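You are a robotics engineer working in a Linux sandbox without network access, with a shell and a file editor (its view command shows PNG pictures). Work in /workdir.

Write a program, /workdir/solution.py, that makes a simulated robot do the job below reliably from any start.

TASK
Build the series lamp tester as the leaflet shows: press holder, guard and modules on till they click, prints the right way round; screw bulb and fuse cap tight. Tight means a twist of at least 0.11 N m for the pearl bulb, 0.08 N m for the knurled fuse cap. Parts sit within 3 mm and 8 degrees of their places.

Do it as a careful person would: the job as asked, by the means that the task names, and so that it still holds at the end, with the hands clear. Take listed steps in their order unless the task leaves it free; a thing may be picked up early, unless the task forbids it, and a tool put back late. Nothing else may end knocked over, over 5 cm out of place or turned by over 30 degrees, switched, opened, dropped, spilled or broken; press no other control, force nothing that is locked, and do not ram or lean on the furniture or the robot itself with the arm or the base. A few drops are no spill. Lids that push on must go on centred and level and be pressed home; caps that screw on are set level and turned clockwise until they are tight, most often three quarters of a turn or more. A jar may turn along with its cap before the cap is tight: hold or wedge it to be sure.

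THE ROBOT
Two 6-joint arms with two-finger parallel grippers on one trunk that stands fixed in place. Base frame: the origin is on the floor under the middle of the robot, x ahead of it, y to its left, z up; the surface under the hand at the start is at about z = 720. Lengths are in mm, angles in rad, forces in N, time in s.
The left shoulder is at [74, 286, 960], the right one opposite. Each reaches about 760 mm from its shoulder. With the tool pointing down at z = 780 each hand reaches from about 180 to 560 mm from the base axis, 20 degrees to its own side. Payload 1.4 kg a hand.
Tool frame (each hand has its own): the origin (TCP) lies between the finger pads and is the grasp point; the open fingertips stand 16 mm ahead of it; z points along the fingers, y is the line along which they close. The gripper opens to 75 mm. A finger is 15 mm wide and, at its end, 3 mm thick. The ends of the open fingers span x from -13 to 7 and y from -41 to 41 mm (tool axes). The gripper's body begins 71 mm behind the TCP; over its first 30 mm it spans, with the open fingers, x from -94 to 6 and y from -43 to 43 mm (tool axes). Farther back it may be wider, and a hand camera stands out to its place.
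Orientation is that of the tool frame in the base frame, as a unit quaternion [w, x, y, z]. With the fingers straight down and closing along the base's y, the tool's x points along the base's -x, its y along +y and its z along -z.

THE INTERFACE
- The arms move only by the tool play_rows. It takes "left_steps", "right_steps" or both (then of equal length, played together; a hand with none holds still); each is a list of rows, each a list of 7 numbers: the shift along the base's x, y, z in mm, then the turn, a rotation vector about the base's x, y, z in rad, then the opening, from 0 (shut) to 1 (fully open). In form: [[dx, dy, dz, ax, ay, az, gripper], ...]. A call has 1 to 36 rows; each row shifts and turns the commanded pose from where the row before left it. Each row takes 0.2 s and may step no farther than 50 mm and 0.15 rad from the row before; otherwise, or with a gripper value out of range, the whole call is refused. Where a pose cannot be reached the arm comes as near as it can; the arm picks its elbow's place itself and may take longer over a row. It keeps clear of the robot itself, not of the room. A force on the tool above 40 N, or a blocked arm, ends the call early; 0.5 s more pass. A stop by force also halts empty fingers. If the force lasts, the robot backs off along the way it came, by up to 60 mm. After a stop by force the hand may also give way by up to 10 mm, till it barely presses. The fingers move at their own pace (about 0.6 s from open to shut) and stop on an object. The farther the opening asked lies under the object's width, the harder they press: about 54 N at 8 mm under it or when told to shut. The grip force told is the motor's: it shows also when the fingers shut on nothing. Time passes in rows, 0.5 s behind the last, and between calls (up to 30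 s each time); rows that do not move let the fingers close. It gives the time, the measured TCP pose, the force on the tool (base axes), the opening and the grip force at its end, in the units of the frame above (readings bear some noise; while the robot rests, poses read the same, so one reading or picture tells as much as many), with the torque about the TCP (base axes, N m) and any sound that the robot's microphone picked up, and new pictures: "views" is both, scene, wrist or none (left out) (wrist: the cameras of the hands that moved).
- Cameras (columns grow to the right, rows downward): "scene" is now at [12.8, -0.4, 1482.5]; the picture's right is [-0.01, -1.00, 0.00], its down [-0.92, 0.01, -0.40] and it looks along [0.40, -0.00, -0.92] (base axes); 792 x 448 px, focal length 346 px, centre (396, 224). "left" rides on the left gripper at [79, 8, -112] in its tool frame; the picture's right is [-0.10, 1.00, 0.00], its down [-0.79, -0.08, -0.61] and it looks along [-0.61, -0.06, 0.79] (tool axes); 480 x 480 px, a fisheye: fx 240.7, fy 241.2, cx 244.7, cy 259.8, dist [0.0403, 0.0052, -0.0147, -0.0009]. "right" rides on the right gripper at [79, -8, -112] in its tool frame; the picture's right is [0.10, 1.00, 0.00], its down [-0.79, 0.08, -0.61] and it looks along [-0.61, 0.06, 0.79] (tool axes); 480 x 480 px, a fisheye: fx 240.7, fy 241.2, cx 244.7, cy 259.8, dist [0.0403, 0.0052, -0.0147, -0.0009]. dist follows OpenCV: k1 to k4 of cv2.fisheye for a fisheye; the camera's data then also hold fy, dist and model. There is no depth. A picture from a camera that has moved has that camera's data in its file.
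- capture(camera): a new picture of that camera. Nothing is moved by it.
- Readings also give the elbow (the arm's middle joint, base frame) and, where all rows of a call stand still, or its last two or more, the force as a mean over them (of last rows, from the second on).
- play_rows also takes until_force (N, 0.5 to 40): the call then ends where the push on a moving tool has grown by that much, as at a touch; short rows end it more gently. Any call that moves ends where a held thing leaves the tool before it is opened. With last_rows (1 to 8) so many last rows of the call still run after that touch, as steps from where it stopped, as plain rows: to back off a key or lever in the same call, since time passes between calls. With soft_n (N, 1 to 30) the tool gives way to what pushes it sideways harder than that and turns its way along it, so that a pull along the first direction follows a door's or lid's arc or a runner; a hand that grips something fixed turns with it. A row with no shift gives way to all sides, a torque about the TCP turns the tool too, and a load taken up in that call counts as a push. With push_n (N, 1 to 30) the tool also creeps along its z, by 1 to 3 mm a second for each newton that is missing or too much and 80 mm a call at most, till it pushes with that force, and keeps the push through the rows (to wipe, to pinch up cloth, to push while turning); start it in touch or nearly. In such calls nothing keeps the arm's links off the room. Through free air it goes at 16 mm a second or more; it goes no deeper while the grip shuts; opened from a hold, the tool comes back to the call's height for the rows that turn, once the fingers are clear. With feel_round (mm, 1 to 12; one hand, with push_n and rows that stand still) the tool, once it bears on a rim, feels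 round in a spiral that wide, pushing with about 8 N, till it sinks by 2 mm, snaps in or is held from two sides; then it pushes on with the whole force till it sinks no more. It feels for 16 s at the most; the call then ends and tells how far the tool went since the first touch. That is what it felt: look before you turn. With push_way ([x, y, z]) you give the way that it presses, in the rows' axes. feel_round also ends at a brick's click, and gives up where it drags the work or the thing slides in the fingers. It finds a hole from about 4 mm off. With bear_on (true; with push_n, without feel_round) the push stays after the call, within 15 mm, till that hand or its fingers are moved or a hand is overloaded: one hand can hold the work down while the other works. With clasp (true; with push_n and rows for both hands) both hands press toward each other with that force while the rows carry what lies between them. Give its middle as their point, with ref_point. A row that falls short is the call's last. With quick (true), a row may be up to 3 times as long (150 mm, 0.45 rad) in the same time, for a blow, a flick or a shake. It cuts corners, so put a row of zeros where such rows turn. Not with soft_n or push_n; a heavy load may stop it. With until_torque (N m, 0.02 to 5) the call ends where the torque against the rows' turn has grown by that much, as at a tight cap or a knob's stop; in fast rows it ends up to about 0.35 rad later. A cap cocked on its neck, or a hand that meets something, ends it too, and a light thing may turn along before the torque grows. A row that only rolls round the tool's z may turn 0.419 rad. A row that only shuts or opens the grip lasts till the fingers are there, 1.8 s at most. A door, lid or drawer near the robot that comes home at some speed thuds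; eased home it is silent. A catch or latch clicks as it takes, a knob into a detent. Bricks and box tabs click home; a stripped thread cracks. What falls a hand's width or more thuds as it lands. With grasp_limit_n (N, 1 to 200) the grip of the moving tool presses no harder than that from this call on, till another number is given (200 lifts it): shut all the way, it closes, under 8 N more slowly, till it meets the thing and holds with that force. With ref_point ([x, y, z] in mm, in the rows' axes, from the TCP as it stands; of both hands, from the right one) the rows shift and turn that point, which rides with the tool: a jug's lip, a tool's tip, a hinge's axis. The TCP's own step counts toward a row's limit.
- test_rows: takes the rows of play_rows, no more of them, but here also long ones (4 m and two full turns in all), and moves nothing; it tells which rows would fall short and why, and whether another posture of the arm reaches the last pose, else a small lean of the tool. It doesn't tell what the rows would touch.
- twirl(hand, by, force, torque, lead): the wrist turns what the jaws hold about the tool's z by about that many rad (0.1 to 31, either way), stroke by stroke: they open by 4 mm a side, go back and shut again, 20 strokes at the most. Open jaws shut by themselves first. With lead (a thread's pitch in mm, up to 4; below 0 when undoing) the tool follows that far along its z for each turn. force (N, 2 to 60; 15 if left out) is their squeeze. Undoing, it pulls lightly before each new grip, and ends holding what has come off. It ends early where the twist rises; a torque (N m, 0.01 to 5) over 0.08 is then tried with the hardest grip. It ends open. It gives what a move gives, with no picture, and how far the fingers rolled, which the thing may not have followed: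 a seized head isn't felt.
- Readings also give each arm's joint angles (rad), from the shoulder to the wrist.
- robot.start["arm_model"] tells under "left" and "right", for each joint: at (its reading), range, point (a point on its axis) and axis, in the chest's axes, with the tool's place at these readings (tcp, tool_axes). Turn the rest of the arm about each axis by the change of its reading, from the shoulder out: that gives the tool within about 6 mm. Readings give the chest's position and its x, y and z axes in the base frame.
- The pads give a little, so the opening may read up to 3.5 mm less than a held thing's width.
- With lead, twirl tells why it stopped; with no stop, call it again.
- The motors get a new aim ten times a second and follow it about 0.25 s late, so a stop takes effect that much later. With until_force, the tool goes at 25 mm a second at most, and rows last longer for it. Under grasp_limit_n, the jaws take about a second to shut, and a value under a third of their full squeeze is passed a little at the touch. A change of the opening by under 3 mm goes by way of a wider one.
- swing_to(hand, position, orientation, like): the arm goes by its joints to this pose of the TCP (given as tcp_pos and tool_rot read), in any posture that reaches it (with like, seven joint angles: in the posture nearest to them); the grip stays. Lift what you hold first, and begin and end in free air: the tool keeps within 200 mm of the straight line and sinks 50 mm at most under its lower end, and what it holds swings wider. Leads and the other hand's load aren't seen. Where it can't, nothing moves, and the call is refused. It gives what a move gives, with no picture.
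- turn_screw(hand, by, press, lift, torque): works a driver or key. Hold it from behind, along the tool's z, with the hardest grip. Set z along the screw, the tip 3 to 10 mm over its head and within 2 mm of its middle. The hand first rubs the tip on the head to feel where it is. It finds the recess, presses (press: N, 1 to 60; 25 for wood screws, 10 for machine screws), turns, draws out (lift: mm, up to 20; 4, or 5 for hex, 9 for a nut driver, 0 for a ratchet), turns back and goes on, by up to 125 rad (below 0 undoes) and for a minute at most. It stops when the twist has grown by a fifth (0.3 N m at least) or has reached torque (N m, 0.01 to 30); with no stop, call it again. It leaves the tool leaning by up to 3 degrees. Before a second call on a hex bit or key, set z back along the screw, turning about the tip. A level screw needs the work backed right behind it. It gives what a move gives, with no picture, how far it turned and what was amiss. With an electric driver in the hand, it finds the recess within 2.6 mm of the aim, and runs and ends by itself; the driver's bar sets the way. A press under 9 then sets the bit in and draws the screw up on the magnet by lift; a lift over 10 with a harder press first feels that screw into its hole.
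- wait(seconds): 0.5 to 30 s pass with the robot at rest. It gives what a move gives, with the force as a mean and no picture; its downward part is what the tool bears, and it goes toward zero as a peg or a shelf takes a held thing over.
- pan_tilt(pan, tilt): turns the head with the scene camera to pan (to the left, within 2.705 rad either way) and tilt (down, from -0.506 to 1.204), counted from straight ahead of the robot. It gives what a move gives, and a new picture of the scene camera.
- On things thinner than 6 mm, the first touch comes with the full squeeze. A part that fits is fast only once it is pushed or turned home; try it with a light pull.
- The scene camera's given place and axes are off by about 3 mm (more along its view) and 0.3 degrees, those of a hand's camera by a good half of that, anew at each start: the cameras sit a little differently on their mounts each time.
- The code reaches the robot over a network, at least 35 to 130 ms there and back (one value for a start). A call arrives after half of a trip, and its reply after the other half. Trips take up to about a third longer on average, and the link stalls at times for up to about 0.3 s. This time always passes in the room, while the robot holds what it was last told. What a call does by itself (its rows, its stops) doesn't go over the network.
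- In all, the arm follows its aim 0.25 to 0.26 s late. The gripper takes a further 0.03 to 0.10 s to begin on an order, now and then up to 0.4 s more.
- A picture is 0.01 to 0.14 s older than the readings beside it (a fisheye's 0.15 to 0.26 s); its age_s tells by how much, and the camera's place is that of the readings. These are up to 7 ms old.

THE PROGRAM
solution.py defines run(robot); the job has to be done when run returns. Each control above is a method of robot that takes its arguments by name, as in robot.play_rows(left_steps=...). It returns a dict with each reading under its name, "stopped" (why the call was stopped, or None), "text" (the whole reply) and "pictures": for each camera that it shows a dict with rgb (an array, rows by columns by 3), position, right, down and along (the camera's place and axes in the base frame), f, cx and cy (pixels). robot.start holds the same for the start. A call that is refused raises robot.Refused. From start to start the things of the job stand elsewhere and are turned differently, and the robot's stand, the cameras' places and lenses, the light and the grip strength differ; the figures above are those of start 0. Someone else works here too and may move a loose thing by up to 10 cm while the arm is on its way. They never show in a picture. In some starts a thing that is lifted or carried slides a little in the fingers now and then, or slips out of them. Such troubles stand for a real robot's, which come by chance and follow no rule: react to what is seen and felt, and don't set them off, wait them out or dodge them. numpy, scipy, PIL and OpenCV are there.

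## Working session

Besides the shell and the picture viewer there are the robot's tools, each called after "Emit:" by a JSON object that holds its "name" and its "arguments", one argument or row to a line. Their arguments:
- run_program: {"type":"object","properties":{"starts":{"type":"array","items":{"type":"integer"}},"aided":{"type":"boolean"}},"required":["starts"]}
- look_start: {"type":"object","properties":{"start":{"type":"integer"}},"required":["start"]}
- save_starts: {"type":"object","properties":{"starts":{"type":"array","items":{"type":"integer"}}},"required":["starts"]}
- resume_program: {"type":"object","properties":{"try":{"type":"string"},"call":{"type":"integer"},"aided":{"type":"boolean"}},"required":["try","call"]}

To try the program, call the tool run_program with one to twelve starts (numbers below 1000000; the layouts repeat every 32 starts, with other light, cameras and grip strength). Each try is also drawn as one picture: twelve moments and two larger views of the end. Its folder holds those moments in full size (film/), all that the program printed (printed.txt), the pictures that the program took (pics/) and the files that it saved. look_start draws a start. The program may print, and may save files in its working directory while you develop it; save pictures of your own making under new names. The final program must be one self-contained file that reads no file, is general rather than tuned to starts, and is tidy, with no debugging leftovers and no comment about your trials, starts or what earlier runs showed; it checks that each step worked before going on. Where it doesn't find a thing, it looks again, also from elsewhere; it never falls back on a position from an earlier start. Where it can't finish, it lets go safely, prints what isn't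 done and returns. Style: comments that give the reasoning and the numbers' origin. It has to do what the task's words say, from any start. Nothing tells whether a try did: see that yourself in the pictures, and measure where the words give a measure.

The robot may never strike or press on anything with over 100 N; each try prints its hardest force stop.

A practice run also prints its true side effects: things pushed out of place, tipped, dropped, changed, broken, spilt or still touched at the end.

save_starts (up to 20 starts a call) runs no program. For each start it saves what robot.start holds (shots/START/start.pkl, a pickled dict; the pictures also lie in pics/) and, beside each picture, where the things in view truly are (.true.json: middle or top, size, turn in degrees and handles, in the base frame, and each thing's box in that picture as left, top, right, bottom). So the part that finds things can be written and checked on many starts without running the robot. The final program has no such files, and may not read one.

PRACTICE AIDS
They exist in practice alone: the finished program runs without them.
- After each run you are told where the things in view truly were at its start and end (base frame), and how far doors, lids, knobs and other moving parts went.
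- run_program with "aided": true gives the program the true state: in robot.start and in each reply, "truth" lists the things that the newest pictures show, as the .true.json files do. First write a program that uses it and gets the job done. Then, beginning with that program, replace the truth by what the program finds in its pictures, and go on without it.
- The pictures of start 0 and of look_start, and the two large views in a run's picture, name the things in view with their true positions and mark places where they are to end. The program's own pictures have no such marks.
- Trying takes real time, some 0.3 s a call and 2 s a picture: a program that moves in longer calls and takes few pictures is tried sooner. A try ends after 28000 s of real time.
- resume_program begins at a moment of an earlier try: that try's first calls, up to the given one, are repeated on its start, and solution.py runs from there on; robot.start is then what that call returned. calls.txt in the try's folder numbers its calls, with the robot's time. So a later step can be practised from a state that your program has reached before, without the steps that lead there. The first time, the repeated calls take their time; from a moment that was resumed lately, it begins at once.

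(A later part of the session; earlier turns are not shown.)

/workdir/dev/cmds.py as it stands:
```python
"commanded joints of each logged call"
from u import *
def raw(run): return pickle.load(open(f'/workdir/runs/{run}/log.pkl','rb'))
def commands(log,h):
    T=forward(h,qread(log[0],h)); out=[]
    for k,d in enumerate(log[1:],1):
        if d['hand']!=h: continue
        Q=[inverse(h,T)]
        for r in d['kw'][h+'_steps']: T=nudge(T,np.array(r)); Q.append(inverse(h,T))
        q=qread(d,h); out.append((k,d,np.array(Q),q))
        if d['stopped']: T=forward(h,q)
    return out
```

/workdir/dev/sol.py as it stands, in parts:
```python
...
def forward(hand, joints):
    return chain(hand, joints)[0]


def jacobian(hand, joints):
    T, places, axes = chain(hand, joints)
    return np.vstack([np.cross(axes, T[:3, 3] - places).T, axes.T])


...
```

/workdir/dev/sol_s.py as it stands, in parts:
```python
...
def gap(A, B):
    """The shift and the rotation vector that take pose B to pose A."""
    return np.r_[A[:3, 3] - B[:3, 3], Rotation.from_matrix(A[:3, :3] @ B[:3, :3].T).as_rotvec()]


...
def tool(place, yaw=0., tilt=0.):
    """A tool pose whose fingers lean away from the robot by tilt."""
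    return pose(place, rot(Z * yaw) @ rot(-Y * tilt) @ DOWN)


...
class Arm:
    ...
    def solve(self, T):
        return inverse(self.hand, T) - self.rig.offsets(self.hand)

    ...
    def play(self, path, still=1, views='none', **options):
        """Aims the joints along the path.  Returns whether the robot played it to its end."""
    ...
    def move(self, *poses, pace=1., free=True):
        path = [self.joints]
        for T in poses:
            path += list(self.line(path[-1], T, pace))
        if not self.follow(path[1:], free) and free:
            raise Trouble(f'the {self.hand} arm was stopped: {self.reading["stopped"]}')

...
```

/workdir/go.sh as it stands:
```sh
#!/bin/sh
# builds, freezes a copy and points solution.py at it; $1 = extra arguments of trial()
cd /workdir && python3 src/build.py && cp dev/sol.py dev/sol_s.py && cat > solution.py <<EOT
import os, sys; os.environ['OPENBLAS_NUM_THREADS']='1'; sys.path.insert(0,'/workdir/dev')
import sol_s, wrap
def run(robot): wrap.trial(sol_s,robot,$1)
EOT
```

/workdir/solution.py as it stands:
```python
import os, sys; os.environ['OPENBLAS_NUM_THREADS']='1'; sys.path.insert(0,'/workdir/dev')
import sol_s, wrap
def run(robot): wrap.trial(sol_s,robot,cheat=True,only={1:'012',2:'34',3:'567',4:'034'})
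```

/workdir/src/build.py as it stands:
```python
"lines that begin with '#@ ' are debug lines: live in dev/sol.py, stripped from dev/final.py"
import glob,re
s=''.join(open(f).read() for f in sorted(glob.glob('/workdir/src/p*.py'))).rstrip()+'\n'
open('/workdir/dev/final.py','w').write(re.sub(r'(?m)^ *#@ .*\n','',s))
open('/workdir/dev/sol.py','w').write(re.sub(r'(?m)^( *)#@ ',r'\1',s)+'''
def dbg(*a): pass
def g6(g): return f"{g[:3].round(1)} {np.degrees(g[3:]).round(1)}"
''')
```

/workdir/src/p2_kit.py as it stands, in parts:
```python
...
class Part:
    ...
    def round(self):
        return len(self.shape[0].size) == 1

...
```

```bash
cd /workdir/dev && cat > t.py <<'E'
from cmds import *
np.set_printoptions(precision=1)
for run,h,a,b in(('016_start4','right',30,42),('016_start4','right',76,86),('016_start4','right',198,212)):
    last=None
    for k,d,Q,q in commands(raw(run),h):
        j=np.array(d[h+'_joint angles'])
        if a<=k<=b: print(k,d['tag'][:6].ljust(6),len(Q)-1,f"dt {d['time_s']-t0:.1f}",'q',(q*1e3).round().astype(int),'j',(j*1e3).round().astype(int),'tcp-cmd',gap(forward(h,q),forward(h,Q[-1]))*[1,1,1,1e3,1e3,1e3],d[h+'_wrist_force'],d['notes'])
        last=q; t0=d['time_s']
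    print()
E
timeout 300 python3 t.py
```

```text
30 insert 13 dt 5.1 q [ 582 1061 -829 -408  198  983] j [ 583 1063    0  740 1164 1374 -983] tcp-cmd [-0.4 -1.  -0.   5.5  3.9  3.2] [0.7, 0.4, -0.6] []
31 insert 1 dt 0.7 q [ 582 1062 -830 -407  198  982] j [ 583 1063    0  742 1162 1374 -983] tcp-cmd [-0.5 -0.7 -0.   5.5  3.9  3.2] [1.4, 0.5, 0.4] []
32 insert 3 dt 1.4 q [ 588 1077 -744 -500  209  974] j [ 586 1077    0  829 1070 1361 -976] tcp-cmd [  2.4  -1.    5.2   1.2 -12.5   1.5] [0.7, 0.6, -0.1] []
33 insert 12 dt 3.0 q [ 589 1080 -754 -487  208  976] j [ 588 1080    0  817 1084 1363 -977] tcp-cmd [-3.   0.6 -4.1 -4.8 10.1  3.3] [4.4, 2.7, 0.1] []
34 insert 12 dt 3.0 q [ 584 1072 -753 -490  206  979] j [ 585 1073    0  817 1082 1365 -977] tcp-cmd [-0.9 -1.  -1.5 -3.   3.8  2. ] [0.3, 0.4, -0.6] []
35 insert 12 dt 3.0 q [ 585 1074 -736 -499  210  977] j [ 585 1072    0  838 1070 1361 -977] tcp-cmd [-2.9 -2.3 -6.  -5.  12.3  1.8] [-2.1, -1.5, -1.1] []
36 insert 1 dt 0.7 q [ 585 1075 -738 -498  210  977] j [ 585 1072    0  838 1070 1361 -977] tcp-cmd [-2.8 -2.2 -6.  -5.  12.3  1.8] [-1.9, -2.0, -0.7] []
37 insert 12 dt 3.4 q [ 586 1070 -750 -490  206  977] j [ 586 1066    0  826 1077 1365 -976] tcp-cmd [-1.7 -1.6 -1.7 -4.1  9.7  1.6] [-3.2, -2.2, -1.4] []
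38 insert 12 dt 3.0 q [ 586 1073 -775 -483  205  975] j [ 586 1070    0  801 1082 1367 -976] tcp-cmd [ 2.2  0.7  4.2  2.8 -2.4 -0.2] [0.2, 0.4, -0.9] []
39 insert 12 dt 3.0 q [ 588 1071 -733 -507  205  974] j [ 588 1072    0  838 1065 1365 -976] tcp-cmd [-0.4 -0.3 -2.2 -2.5  6.  -0.8] [-1.1, 0.0, -0.7] []
40 insert 1 dt 0.8 q [ 588 1071 -733 -507  205  974] j [ 588 1072    0  838 1065 1365 -976] tcp-cmd [-0.4 -0.3 -2.2 -2.5  6.  -0.8] [-0.2, -0.4, -1.2] []
41 insert 12 dt 3.2 q [ 587 1073 -748 -497  212  975] j [ 586 1075    0  820 1075 1358 -976] tcp-cmd [-0.   0.2 -0.5 -0.3  4.1 -0.8] [-3.0, -2.4, -1.7] []
42 insert 1 dt 0.8 q [ 588 1072 -746 -498  212  974] j [ 588 1075    0  820 1075 1358 -976] tcp-cmd [-0.4  0.7 -0.7 -0.3  4.1 -0.8] [-3.0, -2.2, -1.4] []

76 insert 12 dt 3.0 q [ 540 1030 -667 -418   20 1042] j [  539  1031     0   902  1155  1550 -1042] tcp-cmd [ 0.2  1.7  1.6 -0.2  0.   2. ] [1.0, 0.7, 0.7] []
77 insert 12 dt 2.9 q [ 539 1028 -659 -421   22 1045] j [  539  1030     0   908  1152  1548 -1045] tcp-cmd [-0.5  1.3  0.7 -0.1  0.7  4.8] [-2.1, -1.5, 0.7] []
78 insert 12 dt 3.1 q [ 536 1027 -666 -409   23 1047] j [  536  1028     0   904  1162  1548 -1047] tcp-cmd [-1.  -0.3  2.7 -1.3  4.1  4.8] [-3.3, -1.5, 0.1] []
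79 insert 1 dt 0.7 q [ 536 1027 -667 -408   23 1047] j [  536  1028     0   904  1162  1548 -1047] tcp-cmd [-0.9 -0.3  2.7 -1.3  4.1  4.8] [-2.3, -1.6, 1.0] []
80 insert 12 dt 3.2 q [ 535 1038 -689 -407   21 1045] j [  534  1037     0   883  1162  1550 -1045] tcp-cmd [ 2.6  1.2  3.4  4.3 -3.1  3.4] [3.7, 2.5, 1.3] []
81 insert 12 dt 3.0 q [ 536 1025 -647 -431   20 1044] j [  536  1028     0   920  1143  1550 -1044] tcp-cmd [ 0.3  0.  -0.2  2.6 -1.8  3. ] [0.0, -0.6, 0.8] []
82 insert 12 dt 3.0 q [ 538 1033 -683 -401   21 1042] j [  538  1033     0   888  1169  1550 -1042] tcp-cmd [0.7 1.1 3.4 3.1 0.2 2.7] [1.2, 0.7, 0.4] []
83 insert 1 dt 0.8 q [ 538 1033 -682 -402   21 1043] j [  538  1033     0   888  1169  1550 -1042] tcp-cmd [0.7 1.  3.3 3.1 0.2 2.7] [1.4, 0.6, 0.2] []
84 insert 12 dt 3.2 q [ 533 1015 -630 -437   22 1051] j [  534  1016     0   941  1133  1550 -1051] tcp-cmd [-0.4  0.   3.  -2.7 -0.7  3.7] [-0.2, -0.9, 0.2] []
85 insert 12 dt 3.0 q [ 533 1022 -641 -438   27 1048] j [  534  1021     0   932  1131  1545 -1049] tcp-cmd [ 0.4  1.8  2.5  1.8 -2.1  1.4] [1.1, 0.9, 1.6] []
86 insert 12 dt 2.9 q [ 531 1022 -640 -435   27 1056] j [  532  1021     0   934  1134  1545 -1054] tcp-cmd [ 0.5  0.9  2.2 -0.3 -0.3  6. ] [-2.2, -1.4, -0.7] []

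198 approa 1 dt 0.8 q [ 343 1222 -952 -634  303  703] j [ 344 1218    0  627  932 1269 -702] tcp-cmd [  1.3  -0.2   6.6  -1.9 -12.1   3.4] [1.2, 1.2, 0.4] []
199 approa 1 dt 0.8 q [ 343 1222 -951 -634  303  703] j [ 344 1218    0  627  932 1269 -702] tcp-cmd [  1.3  -0.3   6.5  -1.9 -12.1   3.4] [1.3, 0.6, 1.0] []
200 fetch  17 dt 6.1 q [ 414 1183 -884 -698 -219 -583] j [ 414 1182    0  689  873 1791  583] tcp-cmd [-1.3 -0.2 -4.2  7.   3.8  3.4] [4.6, 3.1, 0.0] []
201 fetch  6 dt 1.7 q [ 409 1219 -739 -867 -221 -582] j [ 410 1220    0  827  707 1791  581] tcp-cmd [ -1.5   0.9  12.   11.  -18.1  -2.8] [-0.8, -0.4, 0.2] []
202 fetch  1 dt 0.8 q [ 409 1221 -744 -863 -220 -581] j [ 410 1220    0  827  707 1791  581] tcp-cmd [ -1.5   0.8  11.9  11.3 -16.1  -2.8] [-0.8, -0.5, 1.2] []
203 fetch  1 dt 0.8 q [ 409 1221 -743 -864 -220 -582] j [ 410 1220    0  829  707 1791  581] tcp-cmd [ -1.6   0.8  11.8  11.3 -16.1  -2.8] [-0.4, -0.3, 1.1] []
204 fetch  12 dt 3.1 q [ 415 1232 -760 -856 -223 -585] j [ 414 1232    0  810  716 1792  583] tcp-cmd [-3.4 -1.7  2.5  2.7 -3.4 -3.7] [-1.8, -1.4, 1.1] []
205 fetch  12 dt 3.0 q [ 417 1244 -765 -862 -225 -583] j [ 417 1246    0  801  712 1796  585] tcp-cmd [-4.7 -1.3 -0.7 -1.5 -2.9 -0.6] [-3.2, -1.7, 0.0] []
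206 fetch  12 dt 3.0 q [ 417 1259 -817 -832 -221 -589] j [ 417 1257    0  757  737 1791  588] tcp-cmd [-1.6  1.1  4.3  4.4 -7.2 -3.4] [-4.0, -1.7, 0.6] []
207 fetch  2 dt 1.1 q [ 416 1255 -803 -850 -220 -588] j [ 417 1257    0  766  723 1791  588] tcp-cmd [ -0.7   1.4   3.2   7.6 -13.9  -2.7] [-2.6, -1.2, 0.8] []
208 fetch  2 dt 1.2 q [ 417 1247 -819 -817 -220 -590] j [ 417 1246    0  754  752 1791  588] tcp-cmd [ -7.3  -0.9 -10.2  -4.9  16.4  -3.4] [7.2, 3.3, -1.5] []
209 insert 11 dt 3.8 q [ 492  715 -172 -892 -253 -704] j [ 492  714    0 1400  677 1824  702] tcp-cmd [-3.5 -2.8 -5.2 -0.8 21.8  5.2] [2.9, 1.5, -0.2] []
210 insert 1 dt 0.8 q [ 492  715 -172 -892 -253 -704] j [ 492  714    0 1400  677 1824  702] tcp-cmd [-3.5 -2.8 -5.2 -0.8 21.8  5.2] [2.8, 1.3, -0.5] []
211 insert 4 dt 1.9 q [ 449  874 -384 -721 -134 -690] j [ 449  874    0 1185  852 1703  689] tcp-cmd [ -3.6  -0.2   4.1  -4.  -17.   -6.6] [-3.5, -1.9, 0.2] []
212 insert 12 dt 3.0 q [ 448  883 -409 -708 -128 -688] j [ 449  883    0 1162  864 1700  688] tcp-cmd [-2.4 -0.1  2.1 -0.2 -2.7  0.6] [-1.7, -0.9, -0.2] []
```

```bash
cd /workdir/dev && cat > t.py <<'E'
from cmds import *
import collections
np.set_printoptions(precision=1)
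for run in sorted(glob.glob('/workdir/runs/01[56]*')):
    run=run.split('/')[-1]; log=raw(run)
    for h in SIDE:
        prev=None; G=collections.defaultdict(list)
        for k,d,Q,q in commands(log,h):
            if len(Q)<=2: continue
            sh=len(Q)==13 and abs(Q[1]-Q[2]).max()<1e-4 and d['tag']!='go_in'
            if sh and prev is not None: G[round(q[2]*5)/5].append(np.r_[(q-Q[-1]-prev[0])*1e3,gap(forward(h,q),forward(h,Q[-1]))[:3]-prev[1]])
            prev=(q-Q[-1],gap(forward(h,q),forward(h,Q[-1]))[:3]) if sh else None
        for e,v in sorted(G.items()):
            if len(v)>1: print(run,h,e,len(v),np.sqrt(np.mean(np.square(v),0)/2))
E
timeout 300 python3 t.py
```

```text
015_start1 right -0.6 6 [0.6 1.9 3.6 3.7 0.9 1.4 0.6 0.4 0.6]
015_start2 right -0.8 2 [1.4 5.1 6.7 3.7 2.5 1.7 0.5 0.2 2. ]
015_start9 right -0.8 2 [0.7 1.6 0.9 5.7 1.7 2.3 1.  0.3 0.9]
015_start9 right -0.6 2 [0.4 2.1 8.5 6.9 1.1 0.7 0.5 0.3 1.1]
016_start1 right -0.6 3 [0.5 1.4 4.  2.2 1.  0.6 0.6 0.2 0.5]
016_start1 right -0.4 6 [0.7 2.3 2.4 3.4 1.6 1.3 1.  0.4 0.9]
016_start1 right 0.0 3 [0.6 2.6 0.7 2.4 1.1 1.9 1.  0.4 1.1]
016_start2 right -0.6 19 [0.7 2.1 4.3 4.  1.5 2.1 0.8 0.3 1. ]
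016_start2 right -0.4 2 [0.4 3.6 2.6 3.2 1.9 0.  0.4 0.2 1.4]
016_start3 left -0.6 4 [1.  3.3 4.  1.2 0.8 1.  0.4 0.6 0.9]
016_start3 left -0.4 3 [0.9 2.1 2.9 2.8 0.8 0.5 0.3 0.5 0.2]
016_start3 left -0.2 5 [0.9 1.5 1.7 1.3 1.  1.4 0.6 0.3 0.8]
016_start4 right -1.0 9 [ 0.7  8.5 22.8 13.2  1.7  1.3  1.3  0.8  3.4]
016_start4 right -0.8 51 [ 1.   6.1 13.5  7.9  1.5  1.9  1.   0.7  2.3]
016_start4 right -0.6 13 [ 0.9  3.8 10.2  6.7  1.5  1.7  1.   0.9  1.3]
016_start4 right -0.4 3 [0.6 1.4 9.1 7.5 0.5 3.2 1.  0.3 2.4]
016_start4 right 0.0 2 [1.7 3.4 1.  3.7 0.9 2.7 0.1 0.6 1.5]
```

```bash
cd /workdir/dev && cat > t.py <<'E'
from cmds import *
np.set_printoptions(precision=1)
for run,h,a,b in(('016_start4','right',28,42),('016_start4','right',76,90),('016_start4','right',198,213),('016_start2','right',28,50)):
    for k,d,Q,q in commands(raw(run),h):
        J=jacobian(h,q); J[:3]/=1000; e=-J.T@np.r_[d[h+'_wrist_force'],d[h+'_ft_torque']]/STIFFNESS
        g=gap(forward(h,q+e),forward(h,Q[-1])); R=rot(-Z*q[0])
        if a<=k<=b: print(k,d['tag'][:6].ljust(6),str(len(Q)-1).rjust(2),'aim-q',(e*1e3).round().astype(int),'aim-cmd',((q+e-Q[-1])*1e3).round().astype(int),R@g[:3],R@g[3:]*1e3)
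    print()
E
timeout 300 python3 t.py
```

```text
28 fetch   2 aim-q [  1   7   8  27   5 -10] aim-cmd [  3  10   7  30   6 -12] [-12.5   2.6  -6. ] [ 7.2 50.4 -7.8]
29 fetch   2 aim-q [-1 -8 -4 -1 -4 -2] aim-cmd [ 3 16 -2  0 -3 -4] [-2.2  0.9 -6.3] [-2.5 15.6 -1.3]
30 insert 13 aim-q [ 0 -3  0 16  1 -2] aim-cmd [-3 -9 11 12  8  4] [-4.6 -0.3  1.1] [ 7.5 14.1  2.2]
31 insert  1 aim-q [ 2  4  6 34  5 -6] aim-cmd [-1 -1 15 31 13 -1] [-11.2   1.8  -4.1] [12.5 45.7  0.5]
32 insert  3 aim-q [-1  1  2 19  0 -5] aim-cmd [ -3 -10   4  19  -5   0] [-4.1 -2.5  4. ] [-4.7 12.2 -4.1]
33 insert 12 aim-q [  1  10  17 126   4 -19] aim-cmd [  5  15  22 126   6 -19] [-39.9   4.  -12.5] [  7.7 168.1 -13.2]
34 insert 12 aim-q [-1 -3  0 12 -2 -4] aim-cmd [-2 -3  5 12 -2 -1] [-4.  -1.3 -0.3] [-2.  14.8 -3.3]
35 insert 12 aim-q [  1 -11 -12 -63   3  11] aim-cmd [ -1 -11  10 -72   6  14] [17.   0.4  4.7] [  3.2 -75.8  13.7]
36 insert  1 aim-q [  4  -9 -11 -64   9   9] aim-cmd [  3  -7   9 -72  12  12] [16.5  3.3  3.1] [ 10.  -72.2  16.6]
37 insert 12 aim-q [   1  -16  -18 -101    3   18] aim-cmd [ -1 -13 -18 -93   5  20] [29.6  0.2 15.1] [   0.5 -127.9   20. ]
38 insert 12 aim-q [-1 -5 -2  8 -4 -1] aim-cmd [ -3   3 -33  28  -3   0] [ 1.5 -2.   7.1] [-2.7 -2.6 -3.1]
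39 insert 12 aim-q [ -4  -6  -5 -21 -12   2] aim-cmd [ -5   3 -13 -15 -10   1] [ 6.8 -4.3  2.5] [-10.4 -25.5  -5.8]
40 insert  1 aim-q [  2  -8  -5 -11   3   2] aim-cmd [  1   0 -13  -5   4   1] [4.8 1.3 3.5] [  3.8 -18.4   3.3]
41 insert 12 aim-q [  2 -17 -18 -94  10  13] aim-cmd [  2 -10 -29 -87  12  12] [30.5  2.8 16.7] [   8.5 -128.9   16.5]
42 insert  1 aim-q [  1 -15 -17 -91   3  15] aim-cmd [  2  -9 -26 -85   5  13] [29.1  1.7 14.8] [   2.  -122.5   15.5]

76 insert 12 aim-q [-1  6  6 26 -1 -2] aim-cmd [ 2 11 -9 37 -1 -3] [-7.9  0.9 -2.2] [-0.7 38.2 -1.2]
77 insert 12 aim-q [  3   0  -6 -61   7  12] aim-cmd [  6   1 -11 -56   7  14] [17.3  3.6  2.1] [  5.8 -66.9  20.2]
78 insert 12 aim-q [  0  -6 -12 -87  -5  19] aim-cmd [  0  -8 -17 -75  -4  23] [24.7 -1.2  8.8] [  -6.6 -100.9   22.4]
79 insert  1 aim-q [  3   1  -6 -65   6  11] aim-cmd [  3  -1 -12 -53   7  16] [16.9  2.2  3.2] [  5.7 -66.1  18.9]
80 insert 12 aim-q [ -3  15  18 103  -4 -13] aim-cmd [ -4  22  -9 119  -2  -9] [-29.7  -2.1  -4.8] [ -1.7 131.6 -13.2]
81 insert 12 aim-q [ 3  4  1 -8  9 -1] aim-cmd [  2   1   7 -14  11   3] [ 1.4  2.9 -2.9] [10.6 -5.4  5.6]
82 insert 12 aim-q [ 0  5  6 35 -1 -4] aim-cmd [  0   7 -12  49   2  -2] [-9.7  0.3  0.3] [ 1.8 44.4 -2.1]
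83 insert  1 aim-q [ 0  4  6 38  3 -7] aim-cmd [  1   6 -11  52   5  -5] [-10.5   1.3   0.6] [ 5.5 46.8 -4.1]
84 insert 12 aim-q [  4   0  -2 -16  14   1] aim-cmd [ 6 -4 -6 -7 12  3] [4.1 4.7 2.8] [ 11.6 -16.4   9.7]
85 insert 12 aim-q [-2 12 10 33  3 -6] aim-cmd [ 1 13 -2 41  3 -7] [-11.5   1.   -4.9] [ 3.5 52.1 -6.8]
86 insert 12 aim-q [  2  -8 -11 -61  -1   9] aim-cmd [  3  -7 -23 -51  -1  13] [20.2  1.   9.1] [ -2.1 -80.9  16.3]
87 insert  1 aim-q [ -1  -7 -11 -69  -9  13] aim-cmd [  0  -5 -23 -58  -9  18] [22.  -2.   8.9] [-11.3 -87.5  17. ]
88 insert 12 aim-q [ -5   6   7  35 -13  -2] aim-cmd [ -3   7  -6  41 -11   3] [-9.2 -3.4 -0.8] [-10.8  41.5  -1.1]
89 insert 12 aim-q [  3  -1  -4 -33   6   5] aim-cmd [  3  -6  -5 -27   7   8] [9.3 2.6 3.8] [  6.4 -38.5  11.5]
90 insert 12 aim-q [ 0  7  8 43  4 -9] aim-cmd [ 2  5 12 41  2 -5] [-14.1   1.5  -4.6] [ 2.3 58.  -3.2]

198 approa  1 aim-q [ -5   5   6  36 -10   0] aim-cmd [ -4 -10  11  36 -14   5] [-9.6 -4.8 -0.1] [-15.   36.7  -4.4]
199 approa  1 aim-q [-1  9  7 33  1 -4] aim-cmd [ 0 -6 14 33 -3  2] [-10.3  -0.7  -2.3] [-3.7 40.3  0. ]
200 fetch  17 aim-q [ -8  10  17 127 -21  15] aim-cmd [-10   1  50 102 -12  17] [-38.2  -8.3 -19.5] [-16.1 157.6   1.1]
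201 fetch   6 aim-q [  1  -1  -3 -22  -1   0] aim-cmd [  3 -61  73 -58   1  -5] [ 5.2  1.7 14.8] [  2.4 -46.9  -2.1]
202 fetch   1 aim-q [  1   6   1 -18   6  -2] aim-cmd [  3 -52  72 -50   8  -7] [1.9 3.2 9.6] [ 10.1 -31.3  -0.8]
203 fetch   1 aim-q [ 1  6  2 -6  0 -1] aim-cmd [  2 -51  75 -39   2  -7] [-1.7  1.8  8. ] [  4.2 -17.   -3.2]
204 fetch  12 aim-q [  5   2  -4 -48  13  -6] aim-cmd [  4 -36  62 -80  13 -10] [8.6 4.9 5.7] [ 15.6 -55.6   0.6]
205 fetch  12 aim-q [  3  -9 -13 -84   4  -8] aim-cmd [   5  -47   66 -127    1  -10] [20.8  3.2 14.5] [   4.8 -110.1   -3.4]
206 fetch  12 aim-q [  0  -7 -13 -96   2  -8] aim-cmd [   3  -36   30 -117    1  -14] [26.6  2.5 19.1] [   6.4 -125.8   -9.1]
207 fetch   2 aim-q [  1  -1  -6 -55   4  -4] aim-cmd [  4 -34  51 -94   3  -9] [15.   3.   9.4] [  6.6 -79.3  -3.5]
208 fetch   2 aim-q [ -2   9  22 178  -6  21] aim-cmd [  2  -2  81 149  -7  13] [-59.2  -0.5 -27. ] [ -9.9 231.3  12.3]
209 insert 11 aim-q [-1  3 12 74 -8  9] aim-cmd [-6  8 20 78  5 16] [-26.5  -2.7 -12.7] [ -0.1 110.3  10.1]
210 insert  1 aim-q [ 0  1 10 69 -2  7] aim-cmd [-5  6 18 74 11 14] [-24.5  -1.3 -11.4] [  5.8 101.6  10.8]
211 insert  4 aim-q [  1  -6 -15 -96   3  -8] aim-cmd [   8  -41   34 -122  -11  -18] [25.2  2.8 14.5] [  -5.8 -130.8  -12.4]
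212 insert 12 aim-q [  0  -4  -8 -45   2  -6] aim-cmd [  3 -19  12 -51   1  -7] [11.6  1.7  7.5] [  2.4 -59.4  -3.9]
213 insert 12 aim-q [-2  4  7 39 -6  5] aim-cmd [ 2 -9 38 23 -7 -3] [-16.1  -0.2  -6.3] [-6.3 52.3 -2.9]

28 insert 12 aim-q [   0   -9  -15 -102   12  -20] aim-cmd [  -1  -27   -1 -111   14  -21] [29.6  1.6 17.4] [  16.3 -135.5  -20.3]
29 insert  1 aim-q [ -3 -11 -15 -89   6 -15] aim-cmd [ -4 -29  -1 -97   8 -16] [26.8 -0.8 17.6] [   9.3 -125.   -18.8]
30 insert  3 aim-q [ -2   5   4   9 -13   1] aim-cmd [  0 -16   5  10  -9  -2] [-1.6 -1.6  5.5] [-9.4  0.4 -2.2]
31 insert 12 aim-q [ -3  -3  -5 -26  -3  -8] aim-cmd [ -2  -8  10 -38  -5  -8] [ 7.6 -1.8  1.6] [ -4.8 -35.  -10.2]
32 insert 12 aim-q [  0  -4 -11 -83   1  -9] aim-cmd [ -1  -7  -8 -81   2  -8] [22.5 -0.3  8. ] [  2.8 -96.1  -8.4]
33 insert 12 aim-q [-1  1  2 18 -9  4] aim-cmd [  0  -2   8  13 -10   0] [-5.1 -1.8 -2.1] [-9.9 19.6 -0.6]
34 insert  1 aim-q [ -6  -3  -4 -27  -6  -7] aim-cmd [ -6  -6   4 -33  -8 -12] [ 8.3 -4.2  1.8] [ -7.2 -33.3 -17.5]
35 insert  6 aim-q [ -2   6  -1 -39 -17  -4] aim-cmd [ -1 -15   7 -36 -22 -10] [ 8.3 -3.4  3. ] [-22.3 -39.8 -10.2]
36 insert 12 aim-q [-1  0 -1 -6 -1  3] aim-cmd [-3 -6  4 -7  3  5] [ 1.3 -1.   2. ] [  2.7 -10.9   1.7]
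37 insert  1 aim-q [ 2 -1  0  5  6  0] aim-cmd [ 0 -6  5  4  9  2] [-1.2  1.3  2.9] [9.5 1.  2. ]
38 insert  2 aim-q [  8   9  18 111  -1  35] aim-cmd [ 10  21   2 125  -1  27] [-30.6   4.7  -7.9] [  1.  134.4  34.2]
39 insert 12 aim-q [ -6   4   5  26 -19   1] aim-cmd [ -7  -3   9  23 -15   2] [-6.1 -5.4 -2.4] [-15.   28.9  -4.9]
40 insert  1 aim-q [ 0  3  4 17 -6  5] aim-cmd [-2 -4  9 13 -2  6] [-4.6 -1.1 -0.3] [-2.1 15.5  3.4]
41 insert 12 aim-q [ 0  2  3 13 -9  6] aim-cmd [-2 -3  6 14 -9  3] [-4.1 -2.2 -1.2] [-9.3 16.4  0.9]
42 insert 12 aim-q [ -2  -4  -6 -38   2  -4] aim-cmd [ -4  -3  -9 -29   4  -1] [ 9.  -1.2  4.1] [  4.5 -40.6  -4.5]
43 insert 12 aim-q [ -4 -11 -11 -37  18 -13] aim-cmd [ -6  -7  -6 -32  19 -13] [10.1 -0.5  7.1] [ 18.6 -38.9 -16.9]
44 insert  1 aim-q [  0  -9 -11 -55  17 -15] aim-cmd [ -1  -5  -7 -50  17 -14] [13.2  1.5  6.1] [ 17.4 -54.7 -13.8]
45 insert 12 aim-q [ -2 -11  -9 -26  17  -3] aim-cmd [ -5  -7   1 -24  19  -4] [6.2 0.  5.5] [ 19.4 -28.7  -7.8]
46 insert 12 aim-q [ 1  0  5 39  7  7] aim-cmd [-1  4 11 35  7  9] [-10.7   0.2  -3.5] [ 6.8 45.6  6.6]
47 insert 12 aim-q [ 8 -2  4 43 17 13] aim-cmd [ 6  2 10 39 18 12] [-12.    4.9  -1.2] [17.7 46.  16.1]
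48 insert  1 aim-q [ 3 -6  1 29 20  5] aim-cmd [ 1 -1  6 25 20  4] [-6.9  3.1  1.4] [20.  29.   4.1]
49 insert 12 aim-q [ 1  0  1 10 -1  2] aim-cmd [-1 -2 11  8  3  1] [-4.2 -0.3 -1.4] [ 2.7 16.5 -0.8]
50 insert 12 aim-q [-10 -10 -17 -88  -3 -20] aim-cmd [-11 -12 -10 -84  -2 -21] [23.4 -5.9  9.5] [ -1.2 -96.6 -29.8]
```

```bash
cd /workdir && cat > dev/e1.py <<'E'
import numpy as np
import sol_s as S
def body(job,r):
    arm=job.arms[1]; np.set_printoptions(precision=1)
    for x in (400,470,505,525):
        T=S.tool((x,-60,900),0,.2); arm.move(T); q0=arm.solve(T); print('x',x,'elbow',q0[2].round(2))
        for name,sh,still in(('std',S.SHAKE,1),('long',S.SHAKE,6),('half',S.SHAKE*[1,1,0,1,1,1],1)):
            out=[]
            for k in range(6):
                arm.play(q0+sh,still=still); out.append(np.r_[(arm.joints-q0)*1e3,S.gap(arm.pose,T)[:3]])
            out=np.array(out); print(name,'mean',out.mean(0),'sd',out.std(0),'j3',out[:,2])
E
./go.sh "body=__import__('e1').body"
```

```text
(no output)
```

Emit:
{"name": "run_program", "arguments": {
  "starts": [4,2,9]
}}

```text
start 4: the program ran to its end; ended at 124 s after 38 calls; force stops 0; side effects: none; picture: runs/017_start4/film.png
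truly, at the start (base frame, mm): voltmeter middle [485.0, -285.0, 753.0], turned -102.0 degrees; switch module middle [496.0, -206.0, 754.0], turned -102.0 degrees; outlet module middle [391.0, -271.0, 751.0], turned -102.0 degrees; knurled fuse cap middle [594.0, -85.0, 731.0], turned -177.0 degrees; lamp holder middle [436.0, 362.0, 773.0], turned -95.0 degrees; pearl bulb middle [312.0, 295.0, 757.0], turned -99.0 degrees; bulb guard middle [522.0, 313.0, 794.0], turned -95.0 degrees; module pad middle [443.0, -241.0, 728.0], turned -102.0 degrees; tester case middle [465.0, 0.0, 750.0], turned -90.0 degrees; lamp parts pad middle [477.0, 318.0, 732.0], turned -95.0 degrees
truly, at the end (base frame, mm): beige fuse middle [396.0, -180.0, 739.0], turned -102.0 degrees; voltmeter middle [485.0, -285.0, 753.0], turned -102.0 degrees; switch module middle [496.0, -206.0, 754.0], turned -102.0 degrees; outlet module middle [391.0, -271.0, 751.0], turned -102.0 degrees; knurled fuse cap middle [594.0, -85.0, 731.0], turned -177.0 degrees; lamp holder middle [436.0, 362.0, 773.0], turned -95.0 degrees; pearl bulb middle [312.0, 295.0, 757.0], turned -99.0 degrees; bulb guard middle [522.0, 313.0, 794.0], turned -95.0 degrees; tester case middle [465.0, 0.0, 750.0], turned -90.0 degrees; module pad middle [443.0, -241.0, 728.0], turned -102.0 degrees; lamp tester leaflet middle [782.0, 8.0, 853.0], turned -87.0 degrees; lamp parts pad middle [477.0, 318.0, 732.0], turned -95.0 degrees
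fitted 0

start 2: the program ran to its end; ended at 124 s after 38 calls; force stops 0; side effects: none; picture: runs/017_start2/film.png
truly, at the start (base frame, mm): beige fuse middle [379.0, -138.0, 739.0], turned -84.0 degrees; voltmeter middle [496.0, -210.0, 753.0], turned -84.0 degrees; switch module middle [482.0, -131.0, 754.0], turned -84.0 degrees; outlet module middle [402.0, -226.0, 751.0], turned -84.0 degrees; knurled fuse cap middle [336.0, -44.0, 731.0], turned -116.0 degrees; lamp holder middle [367.0, 423.0, 773.0], turned -70.0 degrees; pearl bulb middle [354.0, 233.0, 757.0], turned -175.0 degrees; bulb guard middle [465.0, 416.0, 794.0], turned -70.0 degrees; module pad middle [442.0, -181.0, 728.0], turned -84.0 degrees; tester case middle [465.0, 50.0, 750.0], turned -90.0 degrees; lamp parts pad middle [423.0, 401.0, 732.0], turned -70.0 degrees
truly, at the end (base frame, mm): beige fuse middle [379.0, -138.0, 739.0], turned -84.0 degrees; voltmeter middle [496.0, -210.0, 753.0], turned -84.0 degrees; switch module middle [482.0, -131.0, 754.0], turned -84.0 degrees; outlet module middle [402.0, -226.0, 751.0], turned -84.0 degrees; knurled fuse cap middle [336.0, -44.0, 731.0], turned -116.0 degrees; lamp holder middle [367.0, 423.0, 773.0], turned -70.0 degrees; pearl bulb middle [354.0, 233.0, 757.0], turned -175.0 degrees; bulb guard middle [465.0, 416.0, 794.0], turned -70.0 degrees; tester case middle [465.0, 50.0, 750.0], turned -90.0 degrees; module pad middle [442.0, -181.0, 728.0], turned -84.0 degrees; lamp tester leaflet middle [767.0, 108.0, 853.0], turned -71.0 degrees; lamp parts pad middle [423.0, 401.0, 732.0], turned -70.0 degrees
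fitted 0

start 9: the program ran to its end; ended at 80 s after 38 calls; force stops 0; side effects: none; picture: runs/017_start9/film.png
truly, at the start (base frame, mm): voltmeter middle [659.0, -484.0, 753.0], turned -100.0 degrees; switch module middle [669.0, -404.0, 754.0], turned -100.0 degrees; outlet module middle [565.0, -472.0, 751.0], turned -100.0 degrees; knurled fuse cap middle [465.0, -342.0, 731.0], turned -28.0 degrees; lamp holder middle [464.0, 194.0, 773.0], turned -78.0 degrees; pearl bulb middle [382.0, -142.0, 757.0], turned 79.0 degrees; bulb guard middle [561.0, 174.0, 794.0], turned -78.0 degrees; lamp parts pad middle [517.0, 165.0, 732.0], turned -78.0 degrees; tester case middle [615.0, -200.0, 750.0], turned -90.0 degrees
truly, at the end (base frame, mm): beige fuse middle [568.0, -381.0, 739.0], turned -100.0 degrees; voltmeter middle [659.0, -484.0, 753.0], turned -100.0 degrees; switch module middle [669.0, -404.0, 754.0], turned -100.0 degrees; outlet module middle [565.0, -472.0, 751.0], turned -100.0 degrees; knurled fuse cap middle [465.0, -342.0, 731.0], turned -28.0 degrees; lamp holder middle [464.0, 194.0, 773.0], turned -78.0 degrees; pearl bulb middle [382.0, -142.0, 757.0], turned 79.0 degrees; bulb guard middle [561.0, 174.0, 794.0], turned -78.0 degrees; tester case middle [615.0, -200.0, 750.0], turned -90.0 degrees; lamp parts pad middle [517.0, 165.0, 732.0], turned -78.0 degrees; module pad middle [616.0, -440.0, 728.0], turned -100.0 degrees
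fitted 0
```

```bash
cd /workdir; cat runs/017_start*/dbg.txt
```

```text
x 400 elbow -0.18
std mean [ 1.6  2.7 -0.9  3.2 -1.5  0.6 -0.8 -0.1 -0.9] sd [1.  1.  2.3 2.2 1.3 1.1 0.7 0.3 0.9] j3 [ 2.9  1.1 -2.3 -2.2 -0.7 -4. ]
long mean [ 0.5  2.8 -3.3  5.4 -3.1  1.1 -0.3 -0.6 -0.3] sd [1.  1.4 2.2 2.2 1.3 1.4 0.4 0.2 0.4] j3 [-5.5 -5.6 -5.2 -1.1 -0.4 -2.3]
half mean [ 0.4  1.4 -1.1  7.  -3.1  0.4 -1.  -1.2 -0.3] sd [0.6 2.3 2.6 2.1 1.7 1.8 0.5 0.4 0.6] j3 [-6.4 -0.3 -1.9  0.   1.9  0.2]
x 470 elbow -0.66
std mean [-0.4  4.9 -6.1  6.3 -2.2  2.  -0.1 -0.8 -0.7] sd [0.3 2.  6.1 3.9 1.4 2.6 0.4 0.5 1.2] j3 [-18.1  -9.4  -0.9  -1.5  -4.3  -2.2]
long mean [-1.1  3.4 -4.1  8.3 -2.6  1.9 -0.6 -1.5 -0.6] sd [1.  2.4 5.2 3.6 1.4 1.7 0.3 0.3 0.7] j3 [ -3.1   1.4   2.2 -10.7 -10.8  -3.4]
half mean [-2.2  1.8 -3.8  7.1 -2.2  3.8 -0.1 -1.9  0.1] sd [0.3 1.8 6.3 4.5 1.1 1.8 0.4 0.4 1.2] j3 [  4.6  -4.4  -7.9  -8.  -11.8   4.6]
Traceback (most recent call last):
  File "/workdir/dev/wrap.py", line 56, in trial
    if body: body(job,r)
             ~~~~^^^^^^^
  File "/workdir/dev/e1.py", line 6, in body
    T=S.tool((x,-60,900),0,.2); arm.move(T); q0=arm.solve(T); print('x',x,'elbow',q0[2].round(2))
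                                ~~~~~~~~^^^
  File "/workdir/dev/sol_s.py", line 955, in move
    path += list(self.line(path[-1], T, pace))
                 ~~~~~~~~~^^^^^^^^^^^^^^^^^^^
  File "/workdir/dev/sol_s.py", line 927, in line
    raise Trouble('a pose is out of reach')
sol_s.Trouble: a pose is out of reach
DONE 0 sim 123.6 wall 119 cpu 1
x 400 elbow -0.18
std mean [-2.5 -2.1 12.  -8.3  4.2 -0.3 -0.8 -1.  -2.1] sd [1.  2.8 3.1 1.4 1.5 1.8 0.8 0.8 0.8] j3 [ 5.8 12.8 12.2 13.3 11.7 16.1]
long mean [-4.5 -1.2  8.6 -4.1  3.5  3.  -0.4 -1.9 -1.7] sd [2.  2.4 4.8 3.  0.9 1.3 0.9 0.5 0.5] j3 [14.2  8.   9.7  2.1  3.  14.2]
half mean [-4.4 -1.8 10.6 -5.4  3.4  1.6 -0.6 -2.  -1.9] sd [1.9 2.9 4.4 3.  1.4 2.8 1.  0.9 0.9] j3 [10.5  8.6  6.2  7.6 19.7 10.9]
x 470 elbow -0.66
std mean [-2.3  2.3  1.6 -0.5  3.5  1.2 -0.1 -0.7 -1.5] sd [1.3 3.1 6.  5.4 1.2 1.1 0.8 0.6 2.4] j3 [-6.2 -0.9 -2.  -0.1 12.   6.9]
long mean [-3.1  8.7 -5.4  3.2  4.   3.1  0.3 -0.9 -2.6] sd [ 2.1  3.6 11.8  7.5  1.3  1.6  0.9  1.   2.8] j3 [-14.7  -6.2 -25.    0.1   2.6  11.1]
half mean [-4.1 -1.8  8.  -1.6  4.7  4.1 -0.6 -1.9 -1.2] sd [1.4 4.5 8.7 4.1 1.  2.5 1.  0.9 1. ] j3 [ 1.   9.6 25.5  4.8  8.7 -1.4]
Traceback (most recent call last):
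  File "/workdir/dev/wrap.py", line 56, in trial
    if body: body(job,r)
             ~~~~^^^^^^^
  File "/workdir/dev/e1.py", line 6, in body
    T=S.tool((x,-60,900),0,.2); arm.move(T); q0=arm.solve(T); print('x',x,'elbow',q0[2].round(2))
                                ~~~~~~~~^^^
  File "/workdir/dev/sol_s.py", line 955, in move
    path += list(self.line(path[-1], T, pace))
                 ~~~~~~~~~^^^^^^^^^^^^^^^^^^^
  File "/workdir/dev/sol_s.py", line 927, in line
    raise Trouble('a pose is out of reach')
sol_s.Trouble: a pose is out of reach
DONE 0 sim 123.6 wall 122 cpu 2
x 400 elbow -0.18
std mean [-143.  -335.8  398.7    3.4   28.5  143.5  -61.7  -97.2   19.7] sd [0.1 0.4 0.5 0.1 0.  0.8 0.1 0.1 0. ] j3 [399.3 399.3 398.6 398.6 398.2 398.1]
long mean [-143.1 -334.7  397.1    4.    28.5  141.9  -61.4  -97.1   19.8] sd [0.1 0.3 0.5 0.2 0.  0.1 0.1 0.  0. ] j3 [397.7 397.7 397.4 396.8 396.8 396.3]
half mean [-142.1 -334.2  395.9    4.1   28.1  140.9  -61.3  -96.7   19.9] sd [0.7 0.6 0.7 0.8 0.5 0.6 0.  0.2 0.1] j3 [396.3 396.1 395.  395.  396.9 396.2]
x 470 elbow -0.66
std mean [ -68.  -251.8  402.2 -106.6   23.1   66.3  -41.7  -54.6    6.4] sd [0.6 1.4 3.3 4.3 1.7 1.3 0.5 0.3 0.3] j3 [406.4 404.4 402.  400.6 403.8 396.2]
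long mean [ -69.2 -251.   400.9 -106.5   23.4   67.2  -41.2  -54.9    6.5] sd [0.7 0.9 1.9 2.5 0.8 1.2 0.5 0.3 0.4] j3 [402.5 401.8 398.1 402.5 398.2 402.1]
half mean [ -69.6 -250.6  402.2 -103.9   21.9   68.8  -42.   -55.8    6. ] sd [1.4 0.8 3.3 1.8 1.3 1.5 0.6 0.3 0.7] j3 [401.  407.6 398.3 398.4 404.6 403.2]
Traceback (most recent call last):
  File "/workdir/dev/wrap.py", line 56, in trial
    if body: body(job,r)
             ~~~~^^^^^^^
  File "/workdir/dev/e1.py", line 6, in body
    T=S.tool((x,-60,900),0,.2); arm.move(T); q0=arm.solve(T); print('x',x,'elbow',q0[2].round(2))
                                ~~~~~~~~^^^
  File "/workdir/dev/sol_s.py", line 955, in move
    path += list(self.line(path[-1], T, pace))
                 ~~~~~~~~~^^^^^^^^^^^^^^^^^^^
  File "/workdir/dev/sol_s.py", line 927, in line
    raise Trouble('a pose is out of reach')
sol_s.Trouble: a pose is out of reach
DONE 0 sim 80.0 wall 90 cpu 2
```

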